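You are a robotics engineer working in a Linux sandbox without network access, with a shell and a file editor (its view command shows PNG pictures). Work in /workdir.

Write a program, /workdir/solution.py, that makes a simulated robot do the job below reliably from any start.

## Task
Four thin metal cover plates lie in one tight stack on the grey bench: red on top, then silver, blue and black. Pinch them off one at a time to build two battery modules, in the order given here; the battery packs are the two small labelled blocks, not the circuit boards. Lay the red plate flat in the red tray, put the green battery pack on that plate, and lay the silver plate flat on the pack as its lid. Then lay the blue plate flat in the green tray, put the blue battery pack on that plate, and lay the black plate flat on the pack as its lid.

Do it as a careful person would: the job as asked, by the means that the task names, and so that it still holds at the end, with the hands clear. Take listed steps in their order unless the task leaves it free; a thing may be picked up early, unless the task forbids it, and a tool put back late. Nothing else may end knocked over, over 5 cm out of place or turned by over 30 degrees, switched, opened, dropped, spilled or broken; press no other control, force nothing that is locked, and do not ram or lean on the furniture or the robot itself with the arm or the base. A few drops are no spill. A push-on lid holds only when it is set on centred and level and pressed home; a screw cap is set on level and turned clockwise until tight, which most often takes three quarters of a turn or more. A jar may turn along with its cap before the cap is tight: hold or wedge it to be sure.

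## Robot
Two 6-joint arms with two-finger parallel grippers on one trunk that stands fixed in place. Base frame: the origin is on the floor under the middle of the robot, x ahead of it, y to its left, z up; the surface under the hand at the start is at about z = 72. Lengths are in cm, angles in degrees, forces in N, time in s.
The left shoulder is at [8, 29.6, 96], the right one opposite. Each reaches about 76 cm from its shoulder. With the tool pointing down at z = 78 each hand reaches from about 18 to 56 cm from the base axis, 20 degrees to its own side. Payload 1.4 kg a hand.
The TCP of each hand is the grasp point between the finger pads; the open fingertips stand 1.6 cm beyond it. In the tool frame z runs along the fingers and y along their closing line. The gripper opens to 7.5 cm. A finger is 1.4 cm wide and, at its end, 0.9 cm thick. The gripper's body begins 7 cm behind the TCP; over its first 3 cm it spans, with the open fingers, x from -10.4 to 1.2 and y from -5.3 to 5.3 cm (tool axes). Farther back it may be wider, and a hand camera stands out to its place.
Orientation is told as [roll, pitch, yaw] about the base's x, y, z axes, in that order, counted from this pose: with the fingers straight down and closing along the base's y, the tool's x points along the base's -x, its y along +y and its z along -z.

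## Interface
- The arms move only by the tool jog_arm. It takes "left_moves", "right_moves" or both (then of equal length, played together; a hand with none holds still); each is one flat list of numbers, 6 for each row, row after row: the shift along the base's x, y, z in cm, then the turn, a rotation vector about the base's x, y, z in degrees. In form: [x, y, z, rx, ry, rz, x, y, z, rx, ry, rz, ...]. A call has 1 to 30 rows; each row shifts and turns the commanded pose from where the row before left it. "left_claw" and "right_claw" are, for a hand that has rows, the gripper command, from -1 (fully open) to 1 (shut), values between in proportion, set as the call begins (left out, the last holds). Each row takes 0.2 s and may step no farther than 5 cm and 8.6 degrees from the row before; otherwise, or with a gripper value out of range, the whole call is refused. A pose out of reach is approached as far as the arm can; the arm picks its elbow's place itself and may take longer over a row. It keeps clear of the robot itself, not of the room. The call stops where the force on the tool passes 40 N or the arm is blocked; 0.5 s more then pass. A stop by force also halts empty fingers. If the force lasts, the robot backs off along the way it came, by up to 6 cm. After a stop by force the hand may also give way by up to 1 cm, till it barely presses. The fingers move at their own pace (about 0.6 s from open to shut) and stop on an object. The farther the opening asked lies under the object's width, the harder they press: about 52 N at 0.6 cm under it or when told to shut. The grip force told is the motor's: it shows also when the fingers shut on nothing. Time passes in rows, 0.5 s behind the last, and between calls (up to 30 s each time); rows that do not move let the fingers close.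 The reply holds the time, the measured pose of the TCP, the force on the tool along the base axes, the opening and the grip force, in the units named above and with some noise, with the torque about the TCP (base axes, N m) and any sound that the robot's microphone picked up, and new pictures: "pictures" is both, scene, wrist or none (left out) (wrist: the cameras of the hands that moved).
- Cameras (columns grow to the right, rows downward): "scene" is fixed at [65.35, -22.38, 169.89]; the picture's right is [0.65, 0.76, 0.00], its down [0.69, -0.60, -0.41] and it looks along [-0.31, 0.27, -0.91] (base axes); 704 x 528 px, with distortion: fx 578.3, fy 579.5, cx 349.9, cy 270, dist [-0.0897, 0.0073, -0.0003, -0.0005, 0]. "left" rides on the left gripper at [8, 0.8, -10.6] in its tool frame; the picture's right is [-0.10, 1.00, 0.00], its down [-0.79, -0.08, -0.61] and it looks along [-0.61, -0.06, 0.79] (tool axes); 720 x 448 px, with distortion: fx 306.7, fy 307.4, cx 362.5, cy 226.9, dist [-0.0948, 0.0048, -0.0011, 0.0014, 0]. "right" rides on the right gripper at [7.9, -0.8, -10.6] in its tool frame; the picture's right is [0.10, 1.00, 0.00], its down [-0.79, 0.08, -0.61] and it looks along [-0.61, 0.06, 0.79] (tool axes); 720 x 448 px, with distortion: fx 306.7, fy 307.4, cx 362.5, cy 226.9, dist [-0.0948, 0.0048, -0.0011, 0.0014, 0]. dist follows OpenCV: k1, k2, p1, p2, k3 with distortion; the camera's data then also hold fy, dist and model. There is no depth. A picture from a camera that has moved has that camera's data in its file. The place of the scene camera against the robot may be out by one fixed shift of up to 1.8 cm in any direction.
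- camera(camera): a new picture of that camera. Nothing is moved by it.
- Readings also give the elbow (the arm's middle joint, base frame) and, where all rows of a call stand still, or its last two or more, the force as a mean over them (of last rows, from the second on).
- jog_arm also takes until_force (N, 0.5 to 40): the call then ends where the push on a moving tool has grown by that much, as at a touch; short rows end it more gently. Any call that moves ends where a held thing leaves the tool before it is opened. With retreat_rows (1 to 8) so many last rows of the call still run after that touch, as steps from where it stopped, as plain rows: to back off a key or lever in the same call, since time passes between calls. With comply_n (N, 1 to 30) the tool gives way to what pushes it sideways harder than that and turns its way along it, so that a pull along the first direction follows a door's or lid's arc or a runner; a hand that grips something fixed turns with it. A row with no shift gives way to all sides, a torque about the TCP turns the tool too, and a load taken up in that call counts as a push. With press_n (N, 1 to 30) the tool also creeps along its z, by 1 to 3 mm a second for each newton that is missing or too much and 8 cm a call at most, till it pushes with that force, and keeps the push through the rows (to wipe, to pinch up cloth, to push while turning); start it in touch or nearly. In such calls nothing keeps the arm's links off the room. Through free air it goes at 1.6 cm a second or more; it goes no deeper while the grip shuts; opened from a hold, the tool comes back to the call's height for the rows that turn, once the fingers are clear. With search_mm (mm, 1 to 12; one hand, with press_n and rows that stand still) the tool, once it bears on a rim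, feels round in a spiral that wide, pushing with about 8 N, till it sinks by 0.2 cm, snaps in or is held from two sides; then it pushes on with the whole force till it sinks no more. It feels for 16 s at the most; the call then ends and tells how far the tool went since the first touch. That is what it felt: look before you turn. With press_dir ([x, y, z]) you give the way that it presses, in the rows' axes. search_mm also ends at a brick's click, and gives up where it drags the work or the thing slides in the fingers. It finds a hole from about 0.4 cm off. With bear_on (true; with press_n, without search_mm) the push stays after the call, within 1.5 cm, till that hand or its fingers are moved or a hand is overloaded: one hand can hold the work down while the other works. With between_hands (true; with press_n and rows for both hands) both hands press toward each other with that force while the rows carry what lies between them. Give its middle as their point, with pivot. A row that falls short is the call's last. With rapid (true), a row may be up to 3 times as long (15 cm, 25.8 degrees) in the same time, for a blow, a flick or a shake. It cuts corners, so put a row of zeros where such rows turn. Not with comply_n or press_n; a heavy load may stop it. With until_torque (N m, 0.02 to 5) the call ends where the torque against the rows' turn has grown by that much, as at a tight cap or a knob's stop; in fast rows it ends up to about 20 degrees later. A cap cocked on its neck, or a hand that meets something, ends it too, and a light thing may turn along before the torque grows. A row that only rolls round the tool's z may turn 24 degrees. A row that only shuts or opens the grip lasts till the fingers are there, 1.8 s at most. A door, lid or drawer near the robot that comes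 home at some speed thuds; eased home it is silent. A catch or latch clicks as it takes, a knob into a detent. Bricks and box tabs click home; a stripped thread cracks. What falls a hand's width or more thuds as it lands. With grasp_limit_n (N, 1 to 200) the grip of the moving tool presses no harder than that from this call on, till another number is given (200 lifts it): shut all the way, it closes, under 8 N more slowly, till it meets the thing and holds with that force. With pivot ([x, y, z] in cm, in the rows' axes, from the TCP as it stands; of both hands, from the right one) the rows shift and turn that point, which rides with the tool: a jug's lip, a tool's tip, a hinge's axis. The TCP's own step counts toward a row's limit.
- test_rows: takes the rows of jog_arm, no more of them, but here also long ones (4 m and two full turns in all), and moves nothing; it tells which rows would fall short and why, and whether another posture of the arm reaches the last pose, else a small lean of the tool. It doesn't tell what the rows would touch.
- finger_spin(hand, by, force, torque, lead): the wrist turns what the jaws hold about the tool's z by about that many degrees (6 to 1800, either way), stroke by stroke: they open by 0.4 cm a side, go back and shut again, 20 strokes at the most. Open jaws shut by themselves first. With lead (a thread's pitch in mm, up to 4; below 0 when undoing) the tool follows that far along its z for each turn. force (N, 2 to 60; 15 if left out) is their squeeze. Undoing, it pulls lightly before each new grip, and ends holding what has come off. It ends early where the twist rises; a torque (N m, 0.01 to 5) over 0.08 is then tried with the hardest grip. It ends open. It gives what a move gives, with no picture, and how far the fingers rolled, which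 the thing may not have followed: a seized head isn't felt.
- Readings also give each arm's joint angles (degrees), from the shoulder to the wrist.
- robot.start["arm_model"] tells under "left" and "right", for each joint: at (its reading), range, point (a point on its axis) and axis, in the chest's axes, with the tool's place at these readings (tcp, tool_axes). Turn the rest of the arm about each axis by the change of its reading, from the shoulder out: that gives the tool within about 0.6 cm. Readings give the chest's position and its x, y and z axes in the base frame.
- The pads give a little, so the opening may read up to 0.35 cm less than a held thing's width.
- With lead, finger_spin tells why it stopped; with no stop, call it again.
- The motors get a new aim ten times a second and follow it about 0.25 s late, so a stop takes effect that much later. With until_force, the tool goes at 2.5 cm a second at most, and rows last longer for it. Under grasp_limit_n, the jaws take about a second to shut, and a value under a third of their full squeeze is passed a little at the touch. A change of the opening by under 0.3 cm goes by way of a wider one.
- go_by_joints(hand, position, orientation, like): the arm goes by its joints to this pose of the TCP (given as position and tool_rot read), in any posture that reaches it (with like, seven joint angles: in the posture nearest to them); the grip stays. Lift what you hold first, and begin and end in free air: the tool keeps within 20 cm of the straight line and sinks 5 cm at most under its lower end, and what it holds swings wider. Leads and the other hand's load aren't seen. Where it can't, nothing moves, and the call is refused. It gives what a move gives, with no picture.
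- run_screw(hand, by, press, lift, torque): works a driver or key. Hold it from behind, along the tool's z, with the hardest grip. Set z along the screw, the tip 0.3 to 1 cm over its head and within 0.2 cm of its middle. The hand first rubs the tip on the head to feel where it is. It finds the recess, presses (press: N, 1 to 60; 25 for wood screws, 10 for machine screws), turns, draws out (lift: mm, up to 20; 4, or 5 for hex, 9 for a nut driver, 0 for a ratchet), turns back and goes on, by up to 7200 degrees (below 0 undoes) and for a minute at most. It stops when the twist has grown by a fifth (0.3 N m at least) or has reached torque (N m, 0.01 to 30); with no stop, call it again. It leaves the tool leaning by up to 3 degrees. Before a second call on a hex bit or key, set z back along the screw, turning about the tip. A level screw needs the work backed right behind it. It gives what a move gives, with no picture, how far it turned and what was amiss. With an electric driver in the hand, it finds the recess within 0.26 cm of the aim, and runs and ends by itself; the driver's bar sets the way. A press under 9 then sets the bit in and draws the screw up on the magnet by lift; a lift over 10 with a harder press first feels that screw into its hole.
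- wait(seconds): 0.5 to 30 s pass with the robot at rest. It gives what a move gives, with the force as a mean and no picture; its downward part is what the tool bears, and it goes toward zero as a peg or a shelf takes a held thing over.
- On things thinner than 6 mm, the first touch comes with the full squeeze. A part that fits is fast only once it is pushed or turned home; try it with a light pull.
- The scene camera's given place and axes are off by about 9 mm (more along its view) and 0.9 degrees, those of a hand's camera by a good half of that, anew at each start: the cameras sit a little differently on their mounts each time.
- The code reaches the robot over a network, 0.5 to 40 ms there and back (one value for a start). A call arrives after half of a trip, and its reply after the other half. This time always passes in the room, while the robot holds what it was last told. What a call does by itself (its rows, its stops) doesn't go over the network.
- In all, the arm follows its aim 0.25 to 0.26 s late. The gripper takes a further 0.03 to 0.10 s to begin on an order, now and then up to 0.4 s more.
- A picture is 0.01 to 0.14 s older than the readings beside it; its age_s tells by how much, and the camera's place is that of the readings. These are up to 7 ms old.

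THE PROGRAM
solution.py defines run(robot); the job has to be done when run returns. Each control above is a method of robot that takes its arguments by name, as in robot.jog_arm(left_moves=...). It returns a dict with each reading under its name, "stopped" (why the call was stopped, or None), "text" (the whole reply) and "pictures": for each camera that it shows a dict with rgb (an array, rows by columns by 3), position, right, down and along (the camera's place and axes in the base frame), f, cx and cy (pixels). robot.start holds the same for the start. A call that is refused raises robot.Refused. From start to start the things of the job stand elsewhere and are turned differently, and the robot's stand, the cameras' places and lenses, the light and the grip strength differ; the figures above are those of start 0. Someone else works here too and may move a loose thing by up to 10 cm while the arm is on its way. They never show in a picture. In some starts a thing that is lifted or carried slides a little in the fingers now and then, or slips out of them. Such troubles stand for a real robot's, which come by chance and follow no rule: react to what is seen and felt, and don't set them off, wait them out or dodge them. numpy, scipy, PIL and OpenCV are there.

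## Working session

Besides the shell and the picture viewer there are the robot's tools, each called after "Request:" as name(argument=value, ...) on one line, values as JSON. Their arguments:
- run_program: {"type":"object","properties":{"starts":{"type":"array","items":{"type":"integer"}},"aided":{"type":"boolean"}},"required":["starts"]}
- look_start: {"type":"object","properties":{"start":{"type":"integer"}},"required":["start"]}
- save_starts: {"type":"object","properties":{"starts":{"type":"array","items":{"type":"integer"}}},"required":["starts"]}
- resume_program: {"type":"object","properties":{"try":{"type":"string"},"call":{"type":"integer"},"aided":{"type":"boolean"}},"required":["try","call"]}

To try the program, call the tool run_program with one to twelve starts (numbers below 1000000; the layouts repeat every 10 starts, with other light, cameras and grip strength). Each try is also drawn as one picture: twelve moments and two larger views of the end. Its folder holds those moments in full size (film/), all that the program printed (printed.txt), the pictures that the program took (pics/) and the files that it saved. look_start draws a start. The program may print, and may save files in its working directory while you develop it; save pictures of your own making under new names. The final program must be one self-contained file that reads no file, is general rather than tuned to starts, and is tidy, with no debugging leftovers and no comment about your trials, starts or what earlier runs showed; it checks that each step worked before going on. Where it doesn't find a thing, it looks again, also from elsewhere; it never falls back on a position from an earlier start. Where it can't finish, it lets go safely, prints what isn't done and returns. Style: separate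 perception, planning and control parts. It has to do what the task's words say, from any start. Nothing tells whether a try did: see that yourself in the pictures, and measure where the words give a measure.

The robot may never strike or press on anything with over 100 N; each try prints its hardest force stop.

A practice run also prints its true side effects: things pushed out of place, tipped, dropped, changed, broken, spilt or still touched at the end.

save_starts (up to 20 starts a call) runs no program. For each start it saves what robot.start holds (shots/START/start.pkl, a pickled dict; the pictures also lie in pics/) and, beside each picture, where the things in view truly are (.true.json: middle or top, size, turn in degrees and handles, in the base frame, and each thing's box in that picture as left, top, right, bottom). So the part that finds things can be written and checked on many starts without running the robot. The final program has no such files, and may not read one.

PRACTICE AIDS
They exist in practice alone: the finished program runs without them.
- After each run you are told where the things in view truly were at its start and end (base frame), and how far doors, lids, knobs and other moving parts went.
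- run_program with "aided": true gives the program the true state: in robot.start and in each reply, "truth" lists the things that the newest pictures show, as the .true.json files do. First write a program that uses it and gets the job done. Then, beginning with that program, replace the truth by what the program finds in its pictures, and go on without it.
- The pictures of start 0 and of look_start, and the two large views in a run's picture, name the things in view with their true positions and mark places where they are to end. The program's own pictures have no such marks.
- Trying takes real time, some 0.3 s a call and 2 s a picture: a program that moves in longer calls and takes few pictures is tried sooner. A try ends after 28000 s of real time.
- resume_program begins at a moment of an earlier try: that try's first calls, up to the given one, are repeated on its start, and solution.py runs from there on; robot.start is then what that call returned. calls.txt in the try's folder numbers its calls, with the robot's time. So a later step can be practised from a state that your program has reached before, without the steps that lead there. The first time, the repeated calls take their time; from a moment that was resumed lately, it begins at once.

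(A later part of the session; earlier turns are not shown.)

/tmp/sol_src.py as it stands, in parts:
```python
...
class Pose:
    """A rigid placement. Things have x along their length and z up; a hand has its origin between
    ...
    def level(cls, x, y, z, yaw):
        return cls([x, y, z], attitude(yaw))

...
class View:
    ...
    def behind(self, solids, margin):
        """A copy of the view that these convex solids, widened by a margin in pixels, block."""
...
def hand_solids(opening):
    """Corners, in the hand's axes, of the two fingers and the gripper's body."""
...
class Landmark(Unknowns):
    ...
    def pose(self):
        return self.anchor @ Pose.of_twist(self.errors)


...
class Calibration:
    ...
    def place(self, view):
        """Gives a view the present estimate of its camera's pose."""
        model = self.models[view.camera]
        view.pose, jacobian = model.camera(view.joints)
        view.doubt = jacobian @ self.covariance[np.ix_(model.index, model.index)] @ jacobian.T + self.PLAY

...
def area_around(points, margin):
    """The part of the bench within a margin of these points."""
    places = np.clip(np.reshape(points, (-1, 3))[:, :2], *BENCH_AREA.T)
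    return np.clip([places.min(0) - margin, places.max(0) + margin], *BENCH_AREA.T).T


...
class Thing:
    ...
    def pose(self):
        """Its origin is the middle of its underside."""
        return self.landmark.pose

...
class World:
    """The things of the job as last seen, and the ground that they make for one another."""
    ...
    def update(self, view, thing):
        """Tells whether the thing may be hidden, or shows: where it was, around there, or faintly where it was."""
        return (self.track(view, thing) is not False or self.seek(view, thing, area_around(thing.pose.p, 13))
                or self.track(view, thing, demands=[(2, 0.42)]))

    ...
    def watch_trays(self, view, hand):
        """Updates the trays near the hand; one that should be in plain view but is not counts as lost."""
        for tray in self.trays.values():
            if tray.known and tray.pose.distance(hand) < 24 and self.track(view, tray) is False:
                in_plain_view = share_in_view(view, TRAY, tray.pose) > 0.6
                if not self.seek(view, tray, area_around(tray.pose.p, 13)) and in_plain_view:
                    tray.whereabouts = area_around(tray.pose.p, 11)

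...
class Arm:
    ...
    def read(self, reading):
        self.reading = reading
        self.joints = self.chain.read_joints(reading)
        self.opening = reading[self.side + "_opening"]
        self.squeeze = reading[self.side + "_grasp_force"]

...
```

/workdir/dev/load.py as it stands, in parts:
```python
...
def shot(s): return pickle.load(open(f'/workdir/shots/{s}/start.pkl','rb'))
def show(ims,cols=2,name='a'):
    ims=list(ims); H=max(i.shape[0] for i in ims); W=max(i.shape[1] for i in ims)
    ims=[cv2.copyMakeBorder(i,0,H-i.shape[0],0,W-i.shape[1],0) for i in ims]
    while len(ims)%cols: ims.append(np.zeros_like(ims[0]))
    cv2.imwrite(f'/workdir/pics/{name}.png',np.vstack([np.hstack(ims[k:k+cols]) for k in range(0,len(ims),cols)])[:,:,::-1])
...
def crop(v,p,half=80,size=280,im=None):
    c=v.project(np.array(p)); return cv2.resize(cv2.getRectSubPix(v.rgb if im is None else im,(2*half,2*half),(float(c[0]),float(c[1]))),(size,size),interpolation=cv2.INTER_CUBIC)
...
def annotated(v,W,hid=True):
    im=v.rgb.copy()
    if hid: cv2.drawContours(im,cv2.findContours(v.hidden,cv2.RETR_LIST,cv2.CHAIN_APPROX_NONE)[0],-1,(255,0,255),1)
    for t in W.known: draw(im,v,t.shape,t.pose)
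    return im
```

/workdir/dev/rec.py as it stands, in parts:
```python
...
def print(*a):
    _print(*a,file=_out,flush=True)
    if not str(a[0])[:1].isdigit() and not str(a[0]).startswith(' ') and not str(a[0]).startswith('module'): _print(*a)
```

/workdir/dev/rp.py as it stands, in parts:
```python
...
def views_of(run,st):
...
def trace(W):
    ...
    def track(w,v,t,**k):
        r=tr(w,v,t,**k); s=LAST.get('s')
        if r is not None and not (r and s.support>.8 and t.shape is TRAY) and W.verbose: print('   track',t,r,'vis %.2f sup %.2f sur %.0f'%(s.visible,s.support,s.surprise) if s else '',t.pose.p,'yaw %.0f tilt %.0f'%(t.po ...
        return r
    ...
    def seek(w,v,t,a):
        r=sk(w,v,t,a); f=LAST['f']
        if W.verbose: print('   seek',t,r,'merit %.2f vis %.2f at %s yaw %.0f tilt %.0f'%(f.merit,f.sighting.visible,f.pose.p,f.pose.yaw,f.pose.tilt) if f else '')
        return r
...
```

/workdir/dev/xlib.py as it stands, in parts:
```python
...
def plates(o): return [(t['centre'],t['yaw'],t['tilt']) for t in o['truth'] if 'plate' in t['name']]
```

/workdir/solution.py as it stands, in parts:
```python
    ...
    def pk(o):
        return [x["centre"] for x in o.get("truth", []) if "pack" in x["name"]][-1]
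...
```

```bash
cd /workdir; cat dev/pp.py; cat dev/rp.py; cat dev/hook.py; cat dev/rec.py; cat dev/drop.py; cat dev/rim.py; cat dev/load.py; cat dev/ed.py
```

```text
exec(open('/workdir/dev/load.py').read())
run=sys.argv[1]; ims=[]
for n in sys.argv[2:]:
    f=glob.glob(f'/workdir/runs/{run}/pics/{int(n):03d}_*.png')[0]
    im=cv2.resize(cv2.imread(f)[:,:,::-1],(540,336),interpolation=cv2.INTER_AREA); cv2.putText(im,os.path.basename(f)[:-4],(3,18),0,.6,(255,255,0),2); ims.append(im)
show(ims,3)
exec(open('/workdir/dev/load.py').read())
def pic(f):
    d=json.load(open(f)); d['rgb']=cv2.imread(f[:-4]+'png')[:,:,::-1].copy(); return d
def replay_start(run,ref):
    st=rec(ref)['start']
    return st
def views_of(run,st):
    chains={s:Chain(st,s) for s in SIDES}
    mounts={s:chains[s].read_hand(st).inverse@reported_pose(st['pictures'][s]) for s in SIDES}
    for f in sorted(glob.glob(f'/workdir/runs/{run}/pics/*.json')):
        n,cam=os.path.basename(f)[:-5].split('_')[:2]
        if n=='000' or 'true' in cam: continue
        p=pic(f); j=None
        if cam!='scene': j=chains[cam].inverse(reported_pose(p)@mounts[cam].inverse)
        yield int(n),View(cam,p,j),p['rgb']
def trace(W):
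    import functools
    G=globals(); LAST={}
    fo=G['fit_outline']
    def f2(*a):
        LAST['s']=fo(*a); return LAST['s']
    G['fit_outline']=f2
    tr,sk,bf=World.track,World.seek,World.best_fit
    def track(w,v,t,**k):
        r=tr(w,v,t,**k); s=LAST.get('s')
        if r is not None and not (r and s.support>.8 and t.shape is TRAY) and W.verbose: print('   track',t,r,'vis %.2f sup %.2f sur %.0f'%(s.visible,s.support,s.surprise) if s else '',t.pose.p,'yaw %.0f tilt %.0f'%(t.pose.yaw,t.pose.tilt))
        return r
    def best(w,v,t,g):
        LAST['f']=bf(w,v,t,g); return LAST['f']
    def seek(w,v,t,a):
        r=sk(w,v,t,a); f=LAST['f']
        if W.verbose: print('   seek',t,r,'merit %.2f vis %.2f at %s yaw %.0f tilt %.0f'%(f.merit,f.sighting.visible,f.pose.p,f.pose.yaw,f.pose.tilt) if f else '')
        return r
    World.track,World.seek,World.best_fit=track,seek,best
    W.verbose=True


# ---- dev hooks ----
def _truth_of(rec,thing,pose):
    key={'tray':'tray','pack':'battery pack','plate':'plate'}[thing.shape.name]
    c=[t for t in (rec.truth or []) if key in t['name'] and 'yaw' in t]
    if not c: return ''
    mid=pose@[0,0,thing.shape.size[2]/2]; t=min(c,key=lambda t:np.linalg.norm((t['centre']-mid)*[1,1,3]))
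    return 'err %s yaw %.0f tilt %.0f/%.0f'%(mid-t['centre'],wrapped(pose.yaw-t['yaw']-90*(thing.shape is PACK),180),pose.tilt,t['tilt'])
def _wrap(cls,name,after=None,before=None):
    f=getattr(cls,name)
    def g(self,*a,**k):
        if before: before(self,*a,**k)
        t=_time.process_time(); r=f(self,*a,**k)
        if after: after(self,r,_time.process_time()-t,*a,**k)
        return r
    setattr(cls,name,g)
R=None; LAST={}
def _keep(w,view,dt):
    arm=w.arm if view.camera!='scene' else None
    R.views.append(dict(n=R.n,cam=view.camera,pic=R.pic,joints=view.joints,opening=arm.opening if arm else None,pose=view.pose.twist,doubt=view.doubt,hand=arm.hand.twist if arm else None,hidden=cv2.imencode('.png',view.hidden)[1],
        held=str(w.load.thing) if w.load else None,side=[str(t) for t in w.world.known if t.shape is PACK_ON_SIDE],things={str(t):(t.pose.twist,t.layer,len(t.stacked_on)) for t in w.world.known},truth=R.truth))
    print('  look v%d %s n%d t%.0f cpu %.1f'%(len(R.views)-1,view.camera,R.n,R.t,dt))
_wrap(Worker,'look',_keep); _wrap(Worker,'survey',_keep)
_fo=fit_outline
def fit_outline(*a):
    LAST['s']=_fo(*a); return LAST['s']
def _tr(w,r,dt,view,thing,**k):
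    s=LAST.get('s')
    if r is None and thing.shape is TRAY: return
    if r and thing.shape is TRAY and s.support>.8: return
    print('    track',thing,r,'vis %.2f sup %.2f sur %.0f'%(s.visible,s.support,s.surprise) if s and r is not None else '',_truth_of(R,thing,thing.pose))
_wrap(World,'track',_tr)
def _bf(w,r,dt,v,t,g): LAST['f']=r; LAST['sh']=t.shape
_wrap(World,'best_fit',_bf)
def _sk(w,r,dt,view,thing,area):
    f=LAST['f']; print('    seek',thing,'SIDE' if r and thing.shape is PACK_ON_SIDE else '',r,'cpu %.1f'%dt,'merit %.2f vis %.2f at %s'%(f.merit,f.sighting.visible,f.pose.p) if f else '',_truth_of(R,thing,thing.pose) if r else '')
_wrap(World,'seek',_sk)
_wrap(Worker,'take',before=lambda w,t,g:print(' TAKE',t,'n%d t%.0f'%(R.n,R.t),g.side,'shallow' if g.shallow else 'deep','risk %.1f strain %.1f'%(g.risk,g.strain),g.closing.twist))
_wrap(Worker,'drag',before=lambda w,t,s,o,e:print('DRAG',t,'n%d'%R.n,t.pose.p,'tilt %.0f'%t.pose.tilt,'to',e.p))
_wrap(Planner,'drag',lambda p,r,dt,v,t:print('  dragplan cpu %.1f'%dt,r and (r[0],r[1].twist)))
_wrap(Job,'set_aside',before=lambda j,t,g,o=None:print('ASIDE',t,o is not None))
_wrap(Job,'find',before=lambda j,t:print(' FIND',t,'n%d'%R.n,t.whereabouts.ravel()))
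_wrap(Planner,'module_place',lambda p,r,dt,tray,parts:print('  module cpu %.1f'%dt,r and (tray.pose.inverse@r).twist))
def _ff(w,r,dt,plate,grip): LAST['face']=r; print('  felt %.2f deeper %.2f'%(w.tip_errors[w.arm.side][-1],w.deeper),((plate.pose@grip.closing).inverse@r).twist)
_wrap(Worker,'felt_pose',_ff)
_wrap(Arm,'feel_down',lambda a,r,dt:print('    give %.2f'%r))
_wrap(Planner,'spare_place',lambda p,r,dt,*a:print('  spare cpu %.1f'%dt,r[0] and r[0].twist))
_wrap(Worker,'pinch',lambda w,r,dt,p,g:print('  pinch',r,'n%d t%.0f'%(R.n,R.t),(LAST['face'].inverse@w.arm.hand).twist,w.arm.opening,w.arm.squeeze))
_wrap(Worker,'clasp',lambda w,r,dt,p,g:print('  clasp',r,'n%d t%.0f'%(R.n,R.t),((p.pose@g.closing).inverse@w.arm.hand).twist,w.arm.opening,w.arm.squeeze))
_wrap(Worker,'tip_over',before=lambda w,g:print('TIP OVER n%d'%R.n,g.twist))
def _sd(w,goal): LAST['goal']=goal; LAST['thing']=w.load.thing; LAST['hand']=w.over(goal)[1]
_wrap(Worker,'set_down',lambda w,r,dt,goal:print('  RESULT',LAST['thing'],(goal.inverse@LAST['thing'].pose).twist),_sd)
_wrap(Worker,'let_go',before=lambda w:print('  let go n%d t%.0f'%(R.n,R.t),(LAST['hand'].inverse@w.arm.hand).twist if 'hand' in LAST else ''))
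def run(robot):
    global R
    R=Rec(robot)
    try: Job(R).run()
    finally:
        R.save(); print('end n%d t%.0f cpu %.0f'%(R.n,R.t,_time.process_time()))


# ---- dev recorder ----
import pickle, time as _time
np.set_printoptions(precision=2, suppress=True, linewidth=200)
class Rec:
    def __init__(s, robot):
        s.r=robot; s.start=robot.start; s.Refused=robot.Refused; s.n=0; s.log=[]; s.views=[]; s.truth={}; s.t=0; s.note(robot.start)
    def note(s,o):
        if o.get('truth'): s.truth=o['truth']
        s.t=o.get('time_s',s.t)
    def __getattr__(s, name):
        def call(*a,**k):
            o=getattr(s.r,name)(*a,**k); s.n+=1; s.note(o)
            s.log.append((name,k,{a:b for a,b in o.items() if a!='pictures'}))
            if o.get('stopped'): print('   STOP',s.n,o['stopped'])
            for c,p in (o.get('pictures') or {}).items(): s.pic=dict({a:b for a,b in p.items() if a!='rgb'},png=cv2.imencode('.png',p['rgb'])[1])
            return o
        return call
    def save(s):
        st={k:v for k,v in s.start.items() if k!='pictures'}; st['pictures']={c:{a:b for a,b in p.items() if a!='rgb'} for c,p in s.start['pictures'].items()}
        pickle.dump(dict(start=st,log=s.log,views=[]),open('rec.pkl','wb'))
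        for k in range(0,len(s.views),50): pickle.dump(s.views[k:k+50],open('views%02d.pkl'%(k//50),'wb'))
_out=open('out.txt','w'); _print=print
def print(*a):
    _print(*a,file=_out,flush=True)
    if not str(a[0])[:1].isdigit() and not str(a[0]).startswith(' ') and not str(a[0]).startswith('module'): _print(*a)


# ---- dev: forced drops ----
_DROP=dict(rng=None,count=Counter(),w=None)
DROP_P={'plate':0.65,'pack':0.45}
_follow=Arm.follow; _go=Worker.go
def _go2(w,side,hand):
    _DROP['w']=w; return _go(w,side,hand)
Worker.go=_go2
def _follow2(arm,path):
    w=_DROP['w']
    if _DROP['rng'] is None: _DROP['rng']=np.random.default_rng(int(R.start['pictures']['scene']['rgb'].sum())+DROP_SEED)
    rng=_DROP['rng']
    if w and w.load and arm.holds and _DROP['count'][w.load.thing]<2 and rng.random()<DROP_P[w.load.thing.shape.name]:
        _DROP['count'][w.load.thing]+=1
        aims=arm.aims_along(path,speed=4.5); k=max(1,int(len(aims)*rng.uniform(0.12,1.0)))
        arm.send(aims[:k])
        claw=1-2*(w.load.thing.shape.size[1]+1.5)/7.5
        arm.send(aims[k:k+2] or aims[-1:],**{arm.side+'_claw':claw})
        raise Setback('FORCED DROP of %s at n%d %s'%(w.load.thing,R.n,arm.hand.p))
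    return _follow(arm,path)
Arm.follow=_follow2
DROP_SEED=0


# ---- dev: forced drops on tray rims ----
_RIM=dict(rng=None,count=Counter())
RIM_N={'plate':0,'pack':3}
_carry=Worker.carry
def _carry2(w,under,offset):
    if _RIM['rng'] is None: _RIM['rng']=np.random.default_rng(int(R.start['pictures']['scene']['rgb'].sum()))
    rng=_RIM['rng']; th=w.load.thing; arm=w.arm
    if _RIM['count'][th]<RIM_N[th.shape.name]:
        _RIM['count'][th]+=1
        T=min(w.world.trays.values(),key=lambda t:t.pose.distance(under.pose))
        for _ in range(60):
            s=rng.choice([-1,1]); off=rng.uniform(-1.8,1.8)*(1 if th.shape is PACK else 2); yaw=rng.normal(0,15 if th.shape is PACK else 60)
            loc=Pose.level(rng.uniform(-8,8),s*(6.2+off),0,yaw) if rng.random()<.7 else Pose.level(s*(9.7+off),rng.uniform(-4,4),0,yaw+90)
            g=T.pose@loc
            if g.p[0]>29 and w.planner.facing(w.load.grip,g)[0]<1.5: break
        w.go(arm.side,w.over(g)[0])
        arm.send([arm.aim],**{arm.side+'_claw':1-2*(th.shape.size[1]+2.5)/7.5})
        raise Setback('FORCED DROP of %s at n%d %s'%(th,R.n,loc.twist))
    return _carry(w,under,offset)
Worker.carry=_carry2
import glob,pickle,os,json,sys
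import numpy as np, cv2
np.set_printoptions(precision=2,suppress=True,linewidth=200)
SRC=''.join(open(f).read() for f in sorted(glob.glob('/workdir/src/[0-9]*.py')))
open('/tmp/sol_src.py','w').write(SRC)
exec(compile(SRC,'/tmp/sol_src.py','exec'))
def shot(s): return pickle.load(open(f'/workdir/shots/{s}/start.pkl','rb'))
def show(ims,cols=2,name='a'):
    ims=list(ims); H=max(i.shape[0] for i in ims); W=max(i.shape[1] for i in ims)
    ims=[cv2.copyMakeBorder(i,0,H-i.shape[0],0,W-i.shape[1],0) for i in ims]
    while len(ims)%cols: ims.append(np.zeros_like(ims[0]))
    cv2.imwrite(f'/workdir/pics/{name}.png',np.vstack([np.hstack(ims[k:k+cols]) for k in range(0,len(ims),cols)])[:,:,::-1])
def draw(im,v,shape,pose,col=(255,255,0)):
    for c,_ in shape.contours:
        for p in outline(v,pose,c)[1]:
            if 0<=p[0]<im.shape[1]-1 and 0<=p[1]<im.shape[0]-1: im[int(p[1]+.5),int(p[0]+.5)]=col
def rec(run):
    r=pickle.load(open(f'/workdir/runs/{run}/rec.pkl','rb'))
    for f in sorted(glob.glob(f'/workdir/runs/{run}/views*.pkl')): r['views']+=pickle.load(open(f,'rb'))
    return r
def getview(run,V):
    if 'png' in V['pic']: rgb=cv2.imdecode(V['pic']['png'],1)
    else:
        fs=[f for f in glob.glob(f"/workdir/runs/{run}/pics/*_{V['cam']}.json") if np.abs(np.array(json.load(open(f))['position'])-V['pic']['position']).max()<.012]
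        if not fs: return None
        rgb=cv2.imread(fs[0][:-4]+'png')[:,:,::-1].copy()
    v=View(V['cam'],dict(V['pic'],rgb=rgb),V['joints']); v.pose=Pose.of_twist(V['pose']); v.doubt=V['doubt']; v.rgb=rgb
    return v
def crop(v,p,half=80,size=280,im=None):
    c=v.project(np.array(p)); return cv2.resize(cv2.getRectSubPix(v.rgb if im is None else im,(2*half,2*half),(float(c[0]),float(c[1]))),(size,size),interpolation=cv2.INTER_CUBIC)
def world_of(r,V):
    st=dict(r['start']); W=World(st)
    for t in W.things:
        if str(t) in V['things']:
            if str(t) in V.get('side',()): t.shape=PACK_ON_SIDE
            tw,layer,ns=V['things'][str(t)]; W.put(t,Pose.of_twist(tw)); t.layer=layer
            if not ns: t.stacked_on=()
    return W
def gv(run,r,i):
    V=r['views'][i]; v=getview(run,V)
    if 'hidden' in V: v.hidden=cv2.imdecode(V['hidden'],0)
    return v,world_of(r,V),V
def annotated(v,W,hid=True):
    im=v.rgb.copy()
    if hid: cv2.drawContours(im,cv2.findContours(v.hidden,cv2.RETR_LIST,cv2.CHAIN_APPROX_NONE)[0],-1,(255,0,255),1)
    for t in W.known: draw(im,v,t.shape,t.pose)
    return im
def sub(p,*pairs):
    p='/workdir/src/'+p; s=open(p).read()
    for a,b in zip(pairs[::2],pairs[1::2]):
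        assert s.count(a)==1,(p,a,s.count(a)); s=s.replace(a,b)
    open(p,'w').write(s)
def between(p,a,b,new):
    p='/workdir/src/'+p; s=open(p).read()
    assert s.count(a)==1,(p,a,s.count(a)); i=s.index(a); j=s.index(b,i+1) if b else len(s)
    open(p,'w').write(s[:i]+new+s[j:])
```

```bash
cd /workdir; ls runs | tail -30; cat runs/026_start206/printed.txt; python3 dev/pp.py 026_start206 462 466 468 471 474 477 479 485 542
```

```text
019_start40
019_start41
019_start46
019_start48
020_start44
020_start47
020_start49
025_start100
025_start117
025_start157
025_start173
025_start47
025_start49
026_start200
026_start201
026_start202
026_start203
026_start204
026_start205
026_start206
026_start207
026_start208
026_start209
027_start200
028_start200
029_start200
030_start200
031_start200
033_start203
034_start203
the right arm stopped: stopped in row 17 (right hand): the held thing left the tool; the commanded pose is now the measured one
the fingers did not close well on the red plate
the right arm stopped: stopped in row 7 (right hand): the held thing left the tool; the commanded pose is now the measured one
the left arm stopped: stopped in row 9 (left hand): the held thing left the tool; the commanded pose is now the measured one
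the blue pack is not where it was
the right arm stopped: stopped in row 9 (right hand): the held thing left the tool; the commanded pose is now the measured one
the right arm stopped: stopped in row 12 (right hand): the held thing left the tool; the commanded pose is now the measured one
the black plate is not where it was
the black plate is not where it was
the black plate is not where it was
the black plate is not where it was
the black plate is not where it was
the black plate is not where it was
the black plate is not where it was
the black plate is not where it was
the black plate is not where it was
Not done: the black plate on the blue pack.
```

View /workdir/pics/a.png

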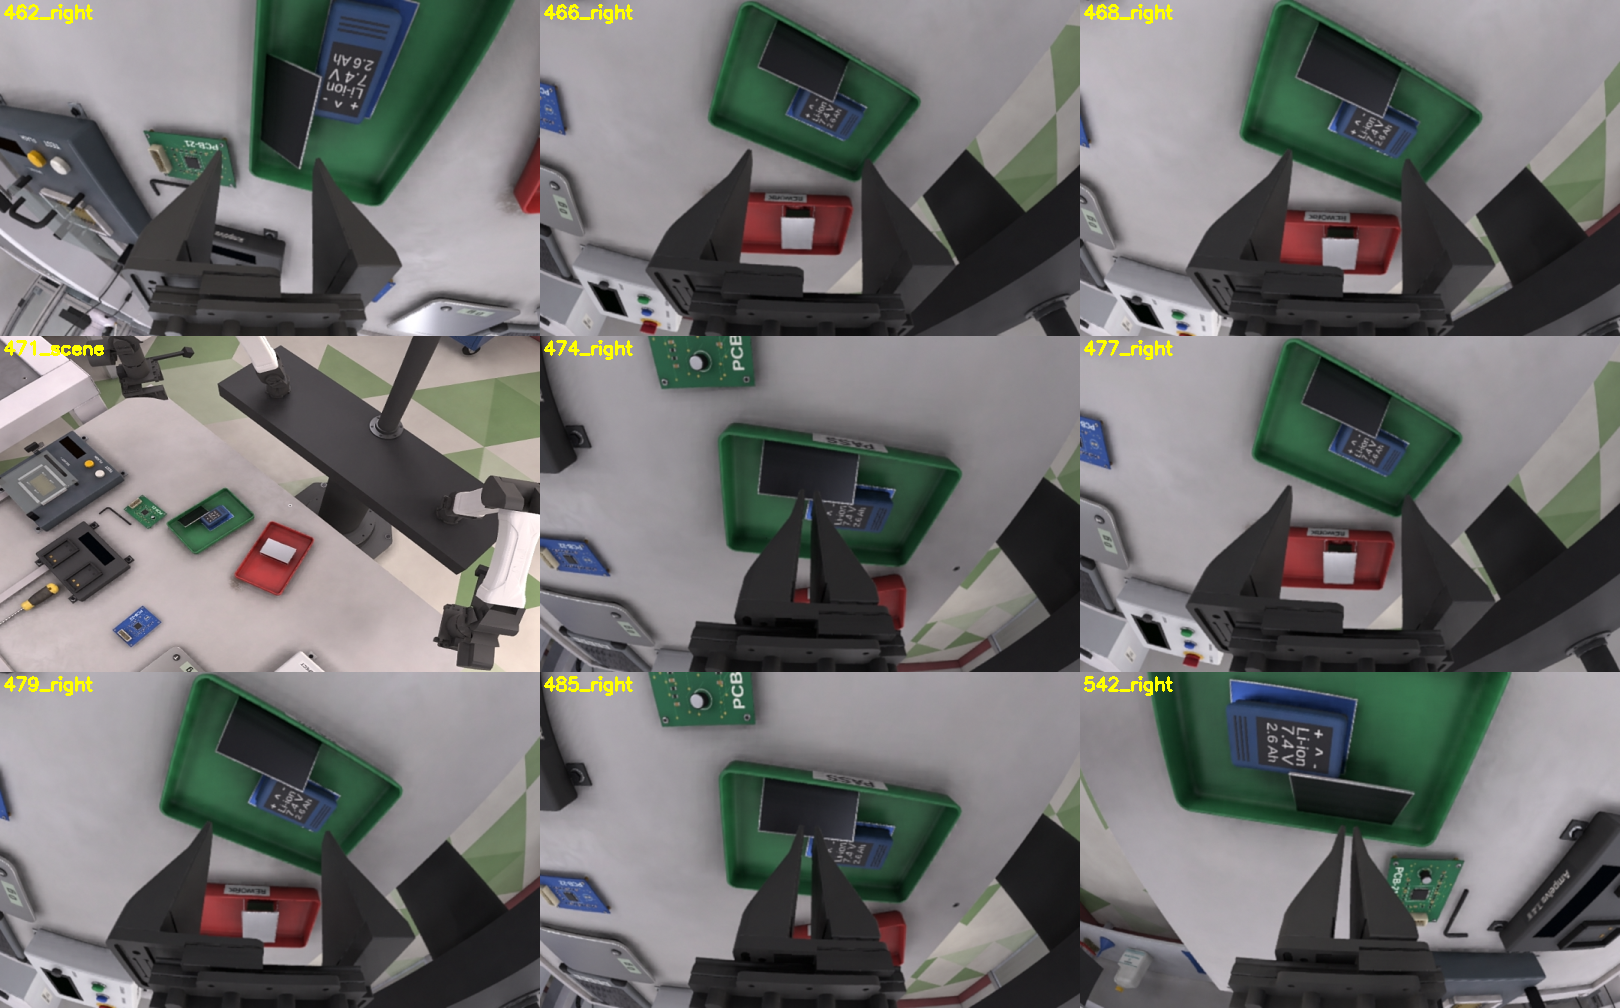

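```bash
cd /workdir; ls runs/026_start206/pics | tr '\n' ' ' | sed 's/[0-9]*_[a-z]*\.json//g' ; grep -n "" runs/026_start206/calls.txt | sed -n '440,490p' | cut -c1-120; cat dev/r1.py dev/r2.py | head -60
```

```text
 000_left.png  000_right.png  000_scene.png  006_scene.png  010_left.png  012_left.png  015_left.png  017_left.png  020_left.png  024_right.png  026_right.png  029_right.png  031_right.png  034_right.png  038_right.png  040_right.png  056_right.png  066_right.png  075_right.png  078_right.png  083_left.png  086_left.png  099_left.png  101_left.png  108_left.png  120_left.png  123_left.png  126_left.png  129_left.png  136_left.png  143_left.png  153_left.png  158_right.png  161_right.png  164_right.png  184_right.png  205_right.png  207_right.png  218_right.png  221_right.png  223_right.png  238_right.png  252_right.png  255_right.png  258_right.png  260_right.png  273_right.png  280_right.png  283_right.png  293_right.png  298_left.png  301_left.png  303_left.png  314_left.png  316_left.png  319_left.png  322_left.png  325_left.png  327_left.png  330_scene.png  334_left.png  336_left.png  347_right.png  350_left.png  354_right.png  358_right.png  360_right.png  368_right.png  377_right.png  381_right.png  384_right.png  386_right.png  398_right.png  413_right.png  415_right.png  418_right.png  421_right.png  423_right.png  436_right.png  447_right.png  451_right.png  454_right.png  456_right.png  459_right.png  462_right.png  466_right.png  468_right.png  471_scene.png  474_right.png  477_right.png  479_right.png  482_scene.png  485_right.png  488_right.png  490_right.png  493_scene.png  496_right.png  499_right.png  501_right.png  504_scene.png  507_right.png  510_right.png  512_right.png  515_scene.png  518_right.png  521_right.png  523_right.png  526_scene.png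  529_right.png  532_right.png  534_right.png  537_scene.png  540_right.png  542_right.png  551_right.png  553_right.png  556_scene.png  559_right.png  562_right.png  564_right.png  567_scene.png  570_right.png  573_right.png  575_right.png 440:440 875.2 s jog_arm
441:441 875.2 s camera
442:442 883.8 s jog_arm
443:443 884.5 s jog_arm
444:444 884.6 s camera
445:445 891.3 s jog_arm
446:446 892.4 s jog_arm
447:447 892.4 s camera
448:448 898.1 s jog_arm
449:449 899.2 s jog_arm
450:450 899.2 s camera
451:451 904.3 s jog_arm
452:452 904.4 s camera
453:453 913.0 s jog_arm
454:454 913.8 s jog_arm
455:455 913.8 s camera
456:456 920.6 s jog_arm
457:457 921.7 s jog_arm
458:458 921.8 s camera
459:459 927.6 s jog_arm
460:460 928.8 s jog_arm
461:461 928.8 s camera
462:462 934.0 s jog_arm
463:463 934.1 s camera
464:464 943.3 s jog_arm
465:465 944.0 s jog_arm
466:466 944.0 s camera
467:467 950.8 s jog_arm
468:468 951.9 s jog_arm
469:469 952.0 s camera
470:470 958.1 s jog_arm
471:471 959.2 s jog_arm
472:472 959.3 s camera
473:473 965.5 s jog_arm
474:474 965.6 s camera
475:475 974.5 s jog_arm
476:476 975.2 s jog_arm
477:477 975.2 s camera
478:478 981.9 s jog_arm
479:479 983.0 s jog_arm
480:480 983.1 s camera
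481:481 988.9 s jog_arm
482:482 990.0 s jog_arm
483:483 990.0 s camera
484:484 995.6 s jog_arm
485:485 995.6 s camera
486:486 1004.6 s jog_arm
487:487 1005.3 s jog_arm
488:488 1005.4 s camera
489:489 1011.0 s jog_arm
490:490 1012.1 s jog_arm
exec(open('/workdir/dev/load.py').read())
# replay seek + track of one thing through views, with the recorded camera poses
run=sys.argv[1]; r=rec(run); name=sys.argv[2]
for i in map(int,sys.argv[3:]):
    v,W,V=gv(run,r,i); t=[x for x in W.things if str(x)==name][0]
    tr=[x for x in V['truth'] if 'plate' in x['name']]
    if not t.known: t.layer=20; t.stacked_on=()
    c=np.array(eval(os.environ['AT'])) 
    levels = BENCH_Z + np.array([0.3, 1.4, 2.6])
    scored = [f for level in levels for f in search(v, t.shape, t.colour, level, area_around(c,6), 3)]
    g=[p for _,p in sorted(scored,key=lambda f:-f[0])]
    b=W.best_fit(v,t,g+[x@n for x in g[:3] for n in W.NUDGES])
    if b is None: print(i,None); continue
    mid=b.pose@[0,0,.1]; T=min(tr,key=lambda x:np.linalg.norm(x['centre']-mid))
    print(i,'merit %.2f'%b.merit,mid-T['centre'],'tilt %.1f/%d'%(b.pose.tilt,T['tilt']),'yaw %.1f'%wrapped(b.pose.yaw-T['yaw'],180))
exec(open('/workdir/dev/load.py').read())
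import time
run=sys.argv[1]; r=rec(run); name=sys.argv[2]; c=np.array(eval(os.environ['AT'])); ims=[]
for i in map(int,sys.argv[3:]):
    v,W,V=gv(run,r,i); t=[x for x in W.things if str(x)==name][0]
    t.layer=20; t.stacked_on=(); t.shape=PACK_ON_SIDE; t0=time.time()
    b=W.likeliest(v,t,area_around(c,9.5))
    if b is None: print(i,None); continue
    print(i,'merit %.2f vis %.2f'%(b.merit,b.sighting.visible),b.pose.twist,'%.1fs'%(time.time()-t0))
    im=v.rgb.copy(); draw(im,v,t.shape,b.sighting.pose); ims.append(crop(v,b.pose@[0,0,3],60,360,im))
show(ims,4)
```

```bash
cd /workdir; cat > dev/q1.py <<'E'
exec(open('/workdir/dev/rp.py').read())
run='026_start206'; st=shot(206); W=World(st); trace(W); W.verbose=False
ims=[]
for n,v,rgb in views_of(run,st):
    W.calibration.place(v)
    if v.camera=='scene':
        if n<10:
            for t in W.trays.values(): W.seek(v,t,BENCH_AREA)
        continue
    if 40<n<400 and n%2: continue
    hand=W.calibration.models[v.camera].hand(v.joints)
    op=0.6 if n in (474,485,496,507,518,529,540,542) else 7.5
    v=v.behind([hand@s for s in hand_solids(op)],7)
    W.watch_trays(v,hand)
    if n==415:
        pl=W.plates['blue']; pl.stacked_on=(); pl.layer=10; pk=W.packs['blue']; pk.layer=11
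        print(W.seek(v,pk,area_around(W.trays['green'].pose.p,12)),pk.pose.p)
        bl=W.plates['black']; bl.layer=12
    if n==421 or n==418:
        W.put(pl,Pose.level(*pk.pose.p[:2],72.4,pk.pose.yaw)); W.put(pk,Pose.level(*pk.pose.p[:2],72.6,pk.pose.yaw))
    if n>=454:
        W.verbose=True; print(n)
        print('  pack',W.track(v,pk),pk.pose.p)
        if not bl.known: W.seek(v,bl,area_around(np.array([49.7,-16.5,72]),8))
        else:
            if not W.update(v,bl): print('  LOST')
        if bl.known: ims.append(crop(v,bl.pose.p,110,380,annotated(type('V',(),dict(rgb=rgb,hidden=v.hidden,pose=v.pose,project=v.project,focal=v.focal))(),W)))
        if n>=490: break
show(ims,4)
E
python3 dev/q1.py
```

```text
True [ 45.21 -12.33  72.4 ]
454
   track the blue pack False vis 0.83 sup 0.63 sur 0 [ 45.25 -12.31  72.6 ] yaw -3 tilt 0
  pack False [ 45.25 -12.31  72.6 ]
   seek the black plate True merit 0.82 vis 1.00 at [ 49.45 -16.29  75.38] yaw -2 tilt 13
   track the red tray True vis 0.38 sup 0.70 sur 0 [42.95  8.31 72.  ] yaw 19 tilt 0
456
   track the blue pack True vis 0.64 sup 0.86 sur 0 [ 45.25 -12.35  72.6 ] yaw -3 tilt 0
  pack True [ 45.25 -12.35  72.6 ]
   track the black plate True vis 1.00 sup 0.82 sur 22 [ 49.42 -16.4   74.96] yaw -4 tilt 14
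459
   track the blue pack True vis 0.52 sup 0.98 sur 1 [ 45.25 -12.34  72.6 ] yaw -3 tilt 0
  pack True [ 45.25 -12.34  72.6 ]
   track the black plate False vis 0.76 sup 0.40 sur 7 [ 49.42 -16.36  74.95] yaw -4 tilt 15
   seek the black plate True merit 0.84 vis 0.83 at [ 49.3  -16.14  73.88] yaw 177 tilt 34
462
   track the blue pack False vis 0.54 sup 0.66 sur 2 [ 45.25 -12.34  72.6 ] yaw -3 tilt 0
  pack False [ 45.25 -12.34  72.6 ]
   track the black plate True vis 1.00 sup 0.98 sur 2 [ 49.32 -16.18  73.82] yaw 177 tilt 34
   track the red tray True vis 0.44 sup 0.73 sur 0 [42.98  8.5  72.  ] yaw 19 tilt 0
466
   track the blue pack True vis 0.73 sup 0.73 sur 1 [ 45.25 -12.33  72.6 ] yaw -3 tilt 0
  pack True [ 45.25 -12.33  72.6 ]
   track the black plate True vis 1.00 sup 1.00 sur 4 [ 49.37 -16.17  73.78] yaw 177 tilt 33
   track the red tray True vis 0.39 sup 0.71 sur 1 [42.97  8.48 72.  ] yaw 19 tilt 0
468
   track the blue pack True vis 0.64 sup 0.87 sur 1 [ 45.25 -12.32  72.59] yaw -3 tilt 0
  pack True [ 45.25 -12.32  72.59]
   track the black plate True vis 1.00 sup 1.00 sur 4 [ 49.39 -16.16  73.75] yaw 177 tilt 33
474
   track the blue pack True vis 0.32 sup 0.98 sur 0 [ 45.24 -12.32  72.59] yaw -3 tilt 0
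  pack True [ 45.24 -12.32  72.59]
   track the black plate False vis 0.83 sup 0.56 sur 2 [ 49.39 -16.16  73.75] yaw 177 tilt 33
   seek the black plate True merit 0.75 vis 0.81 at [ 49.25 -15.89  75.02] yaw -7 tilt 6
   track the red tray True vis 0.44 sup 0.75 sur 0 [42.94  8.47 72.  ] yaw 19 tilt 0
477
   track the blue pack True vis 0.69 sup 0.80 sur 0 [ 45.24 -12.34  72.59] yaw -3 tilt 0
  pack True [ 45.24 -12.34  72.59]
   track the black plate False vis 1.00 sup 0.50 sur 3 [ 49.27 -16.42  74.89] yaw -7 tilt 6
   seek the black plate True merit 0.94 vis 1.00 at [ 49.39 -16.11  74.33] yaw -4 tilt 37
   track the red tray True vis 0.39 sup 0.70 sur 1 [42.94  8.46 72.  ] yaw 19 tilt 0
479
   track the blue pack True vis 0.62 sup 0.86 sur 1 [ 45.24 -12.33  72.59] yaw -3 tilt 0
  pack True [ 45.24 -12.33  72.59]
   track the black plate True vis 1.00 sup 0.97 sur 11 [ 49.42 -16.19  74.11] yaw -4 tilt 34
485
   track the blue pack True vis 0.32 sup 0.98 sur 0 [ 45.25 -12.32  72.59] yaw -3 tilt 0
  pack True [ 45.25 -12.32  72.59]
   track the black plate False vis 0.82 sup 0.54 sur 8 [ 49.42 -16.19  74.11] yaw -4 tilt 34
   seek the black plate True merit 0.77 vis 0.81 at [ 49.27 -15.91  75.02] yaw -7 tilt 7
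   track the red tray True vis 0.44 sup 0.75 sur 0 [42.94  8.45 72.01] yaw 19 tilt 0
488
   track the blue pack True vis 0.67 sup 0.82 sur 0 [ 45.24 -12.35  72.59] yaw -3 tilt 0
  pack True [ 45.24 -12.35  72.59]
   track the black plate False vis 1.00 sup 0.50 sur 3 [ 49.3  -16.44  74.88] yaw -7 tilt 6
   seek the black plate True merit 0.94 vis 1.00 at [ 49.39 -16.1   74.12] yaw -4 tilt 36
   track the red tray True vis 0.38 sup 0.70 sur 0 [42.94  8.45 72.01] yaw 19 tilt 0
490
   track the blue pack True vis 0.63 sup 0.86 sur 0 [ 45.24 -12.34  72.59] yaw -3 tilt 0
  pack True [ 45.24 -12.34  72.59]
   track the black plate True vis 1.00 sup 0.98 sur 7 [ 49.41 -16.16  73.96] yaw -4 tilt 34
```

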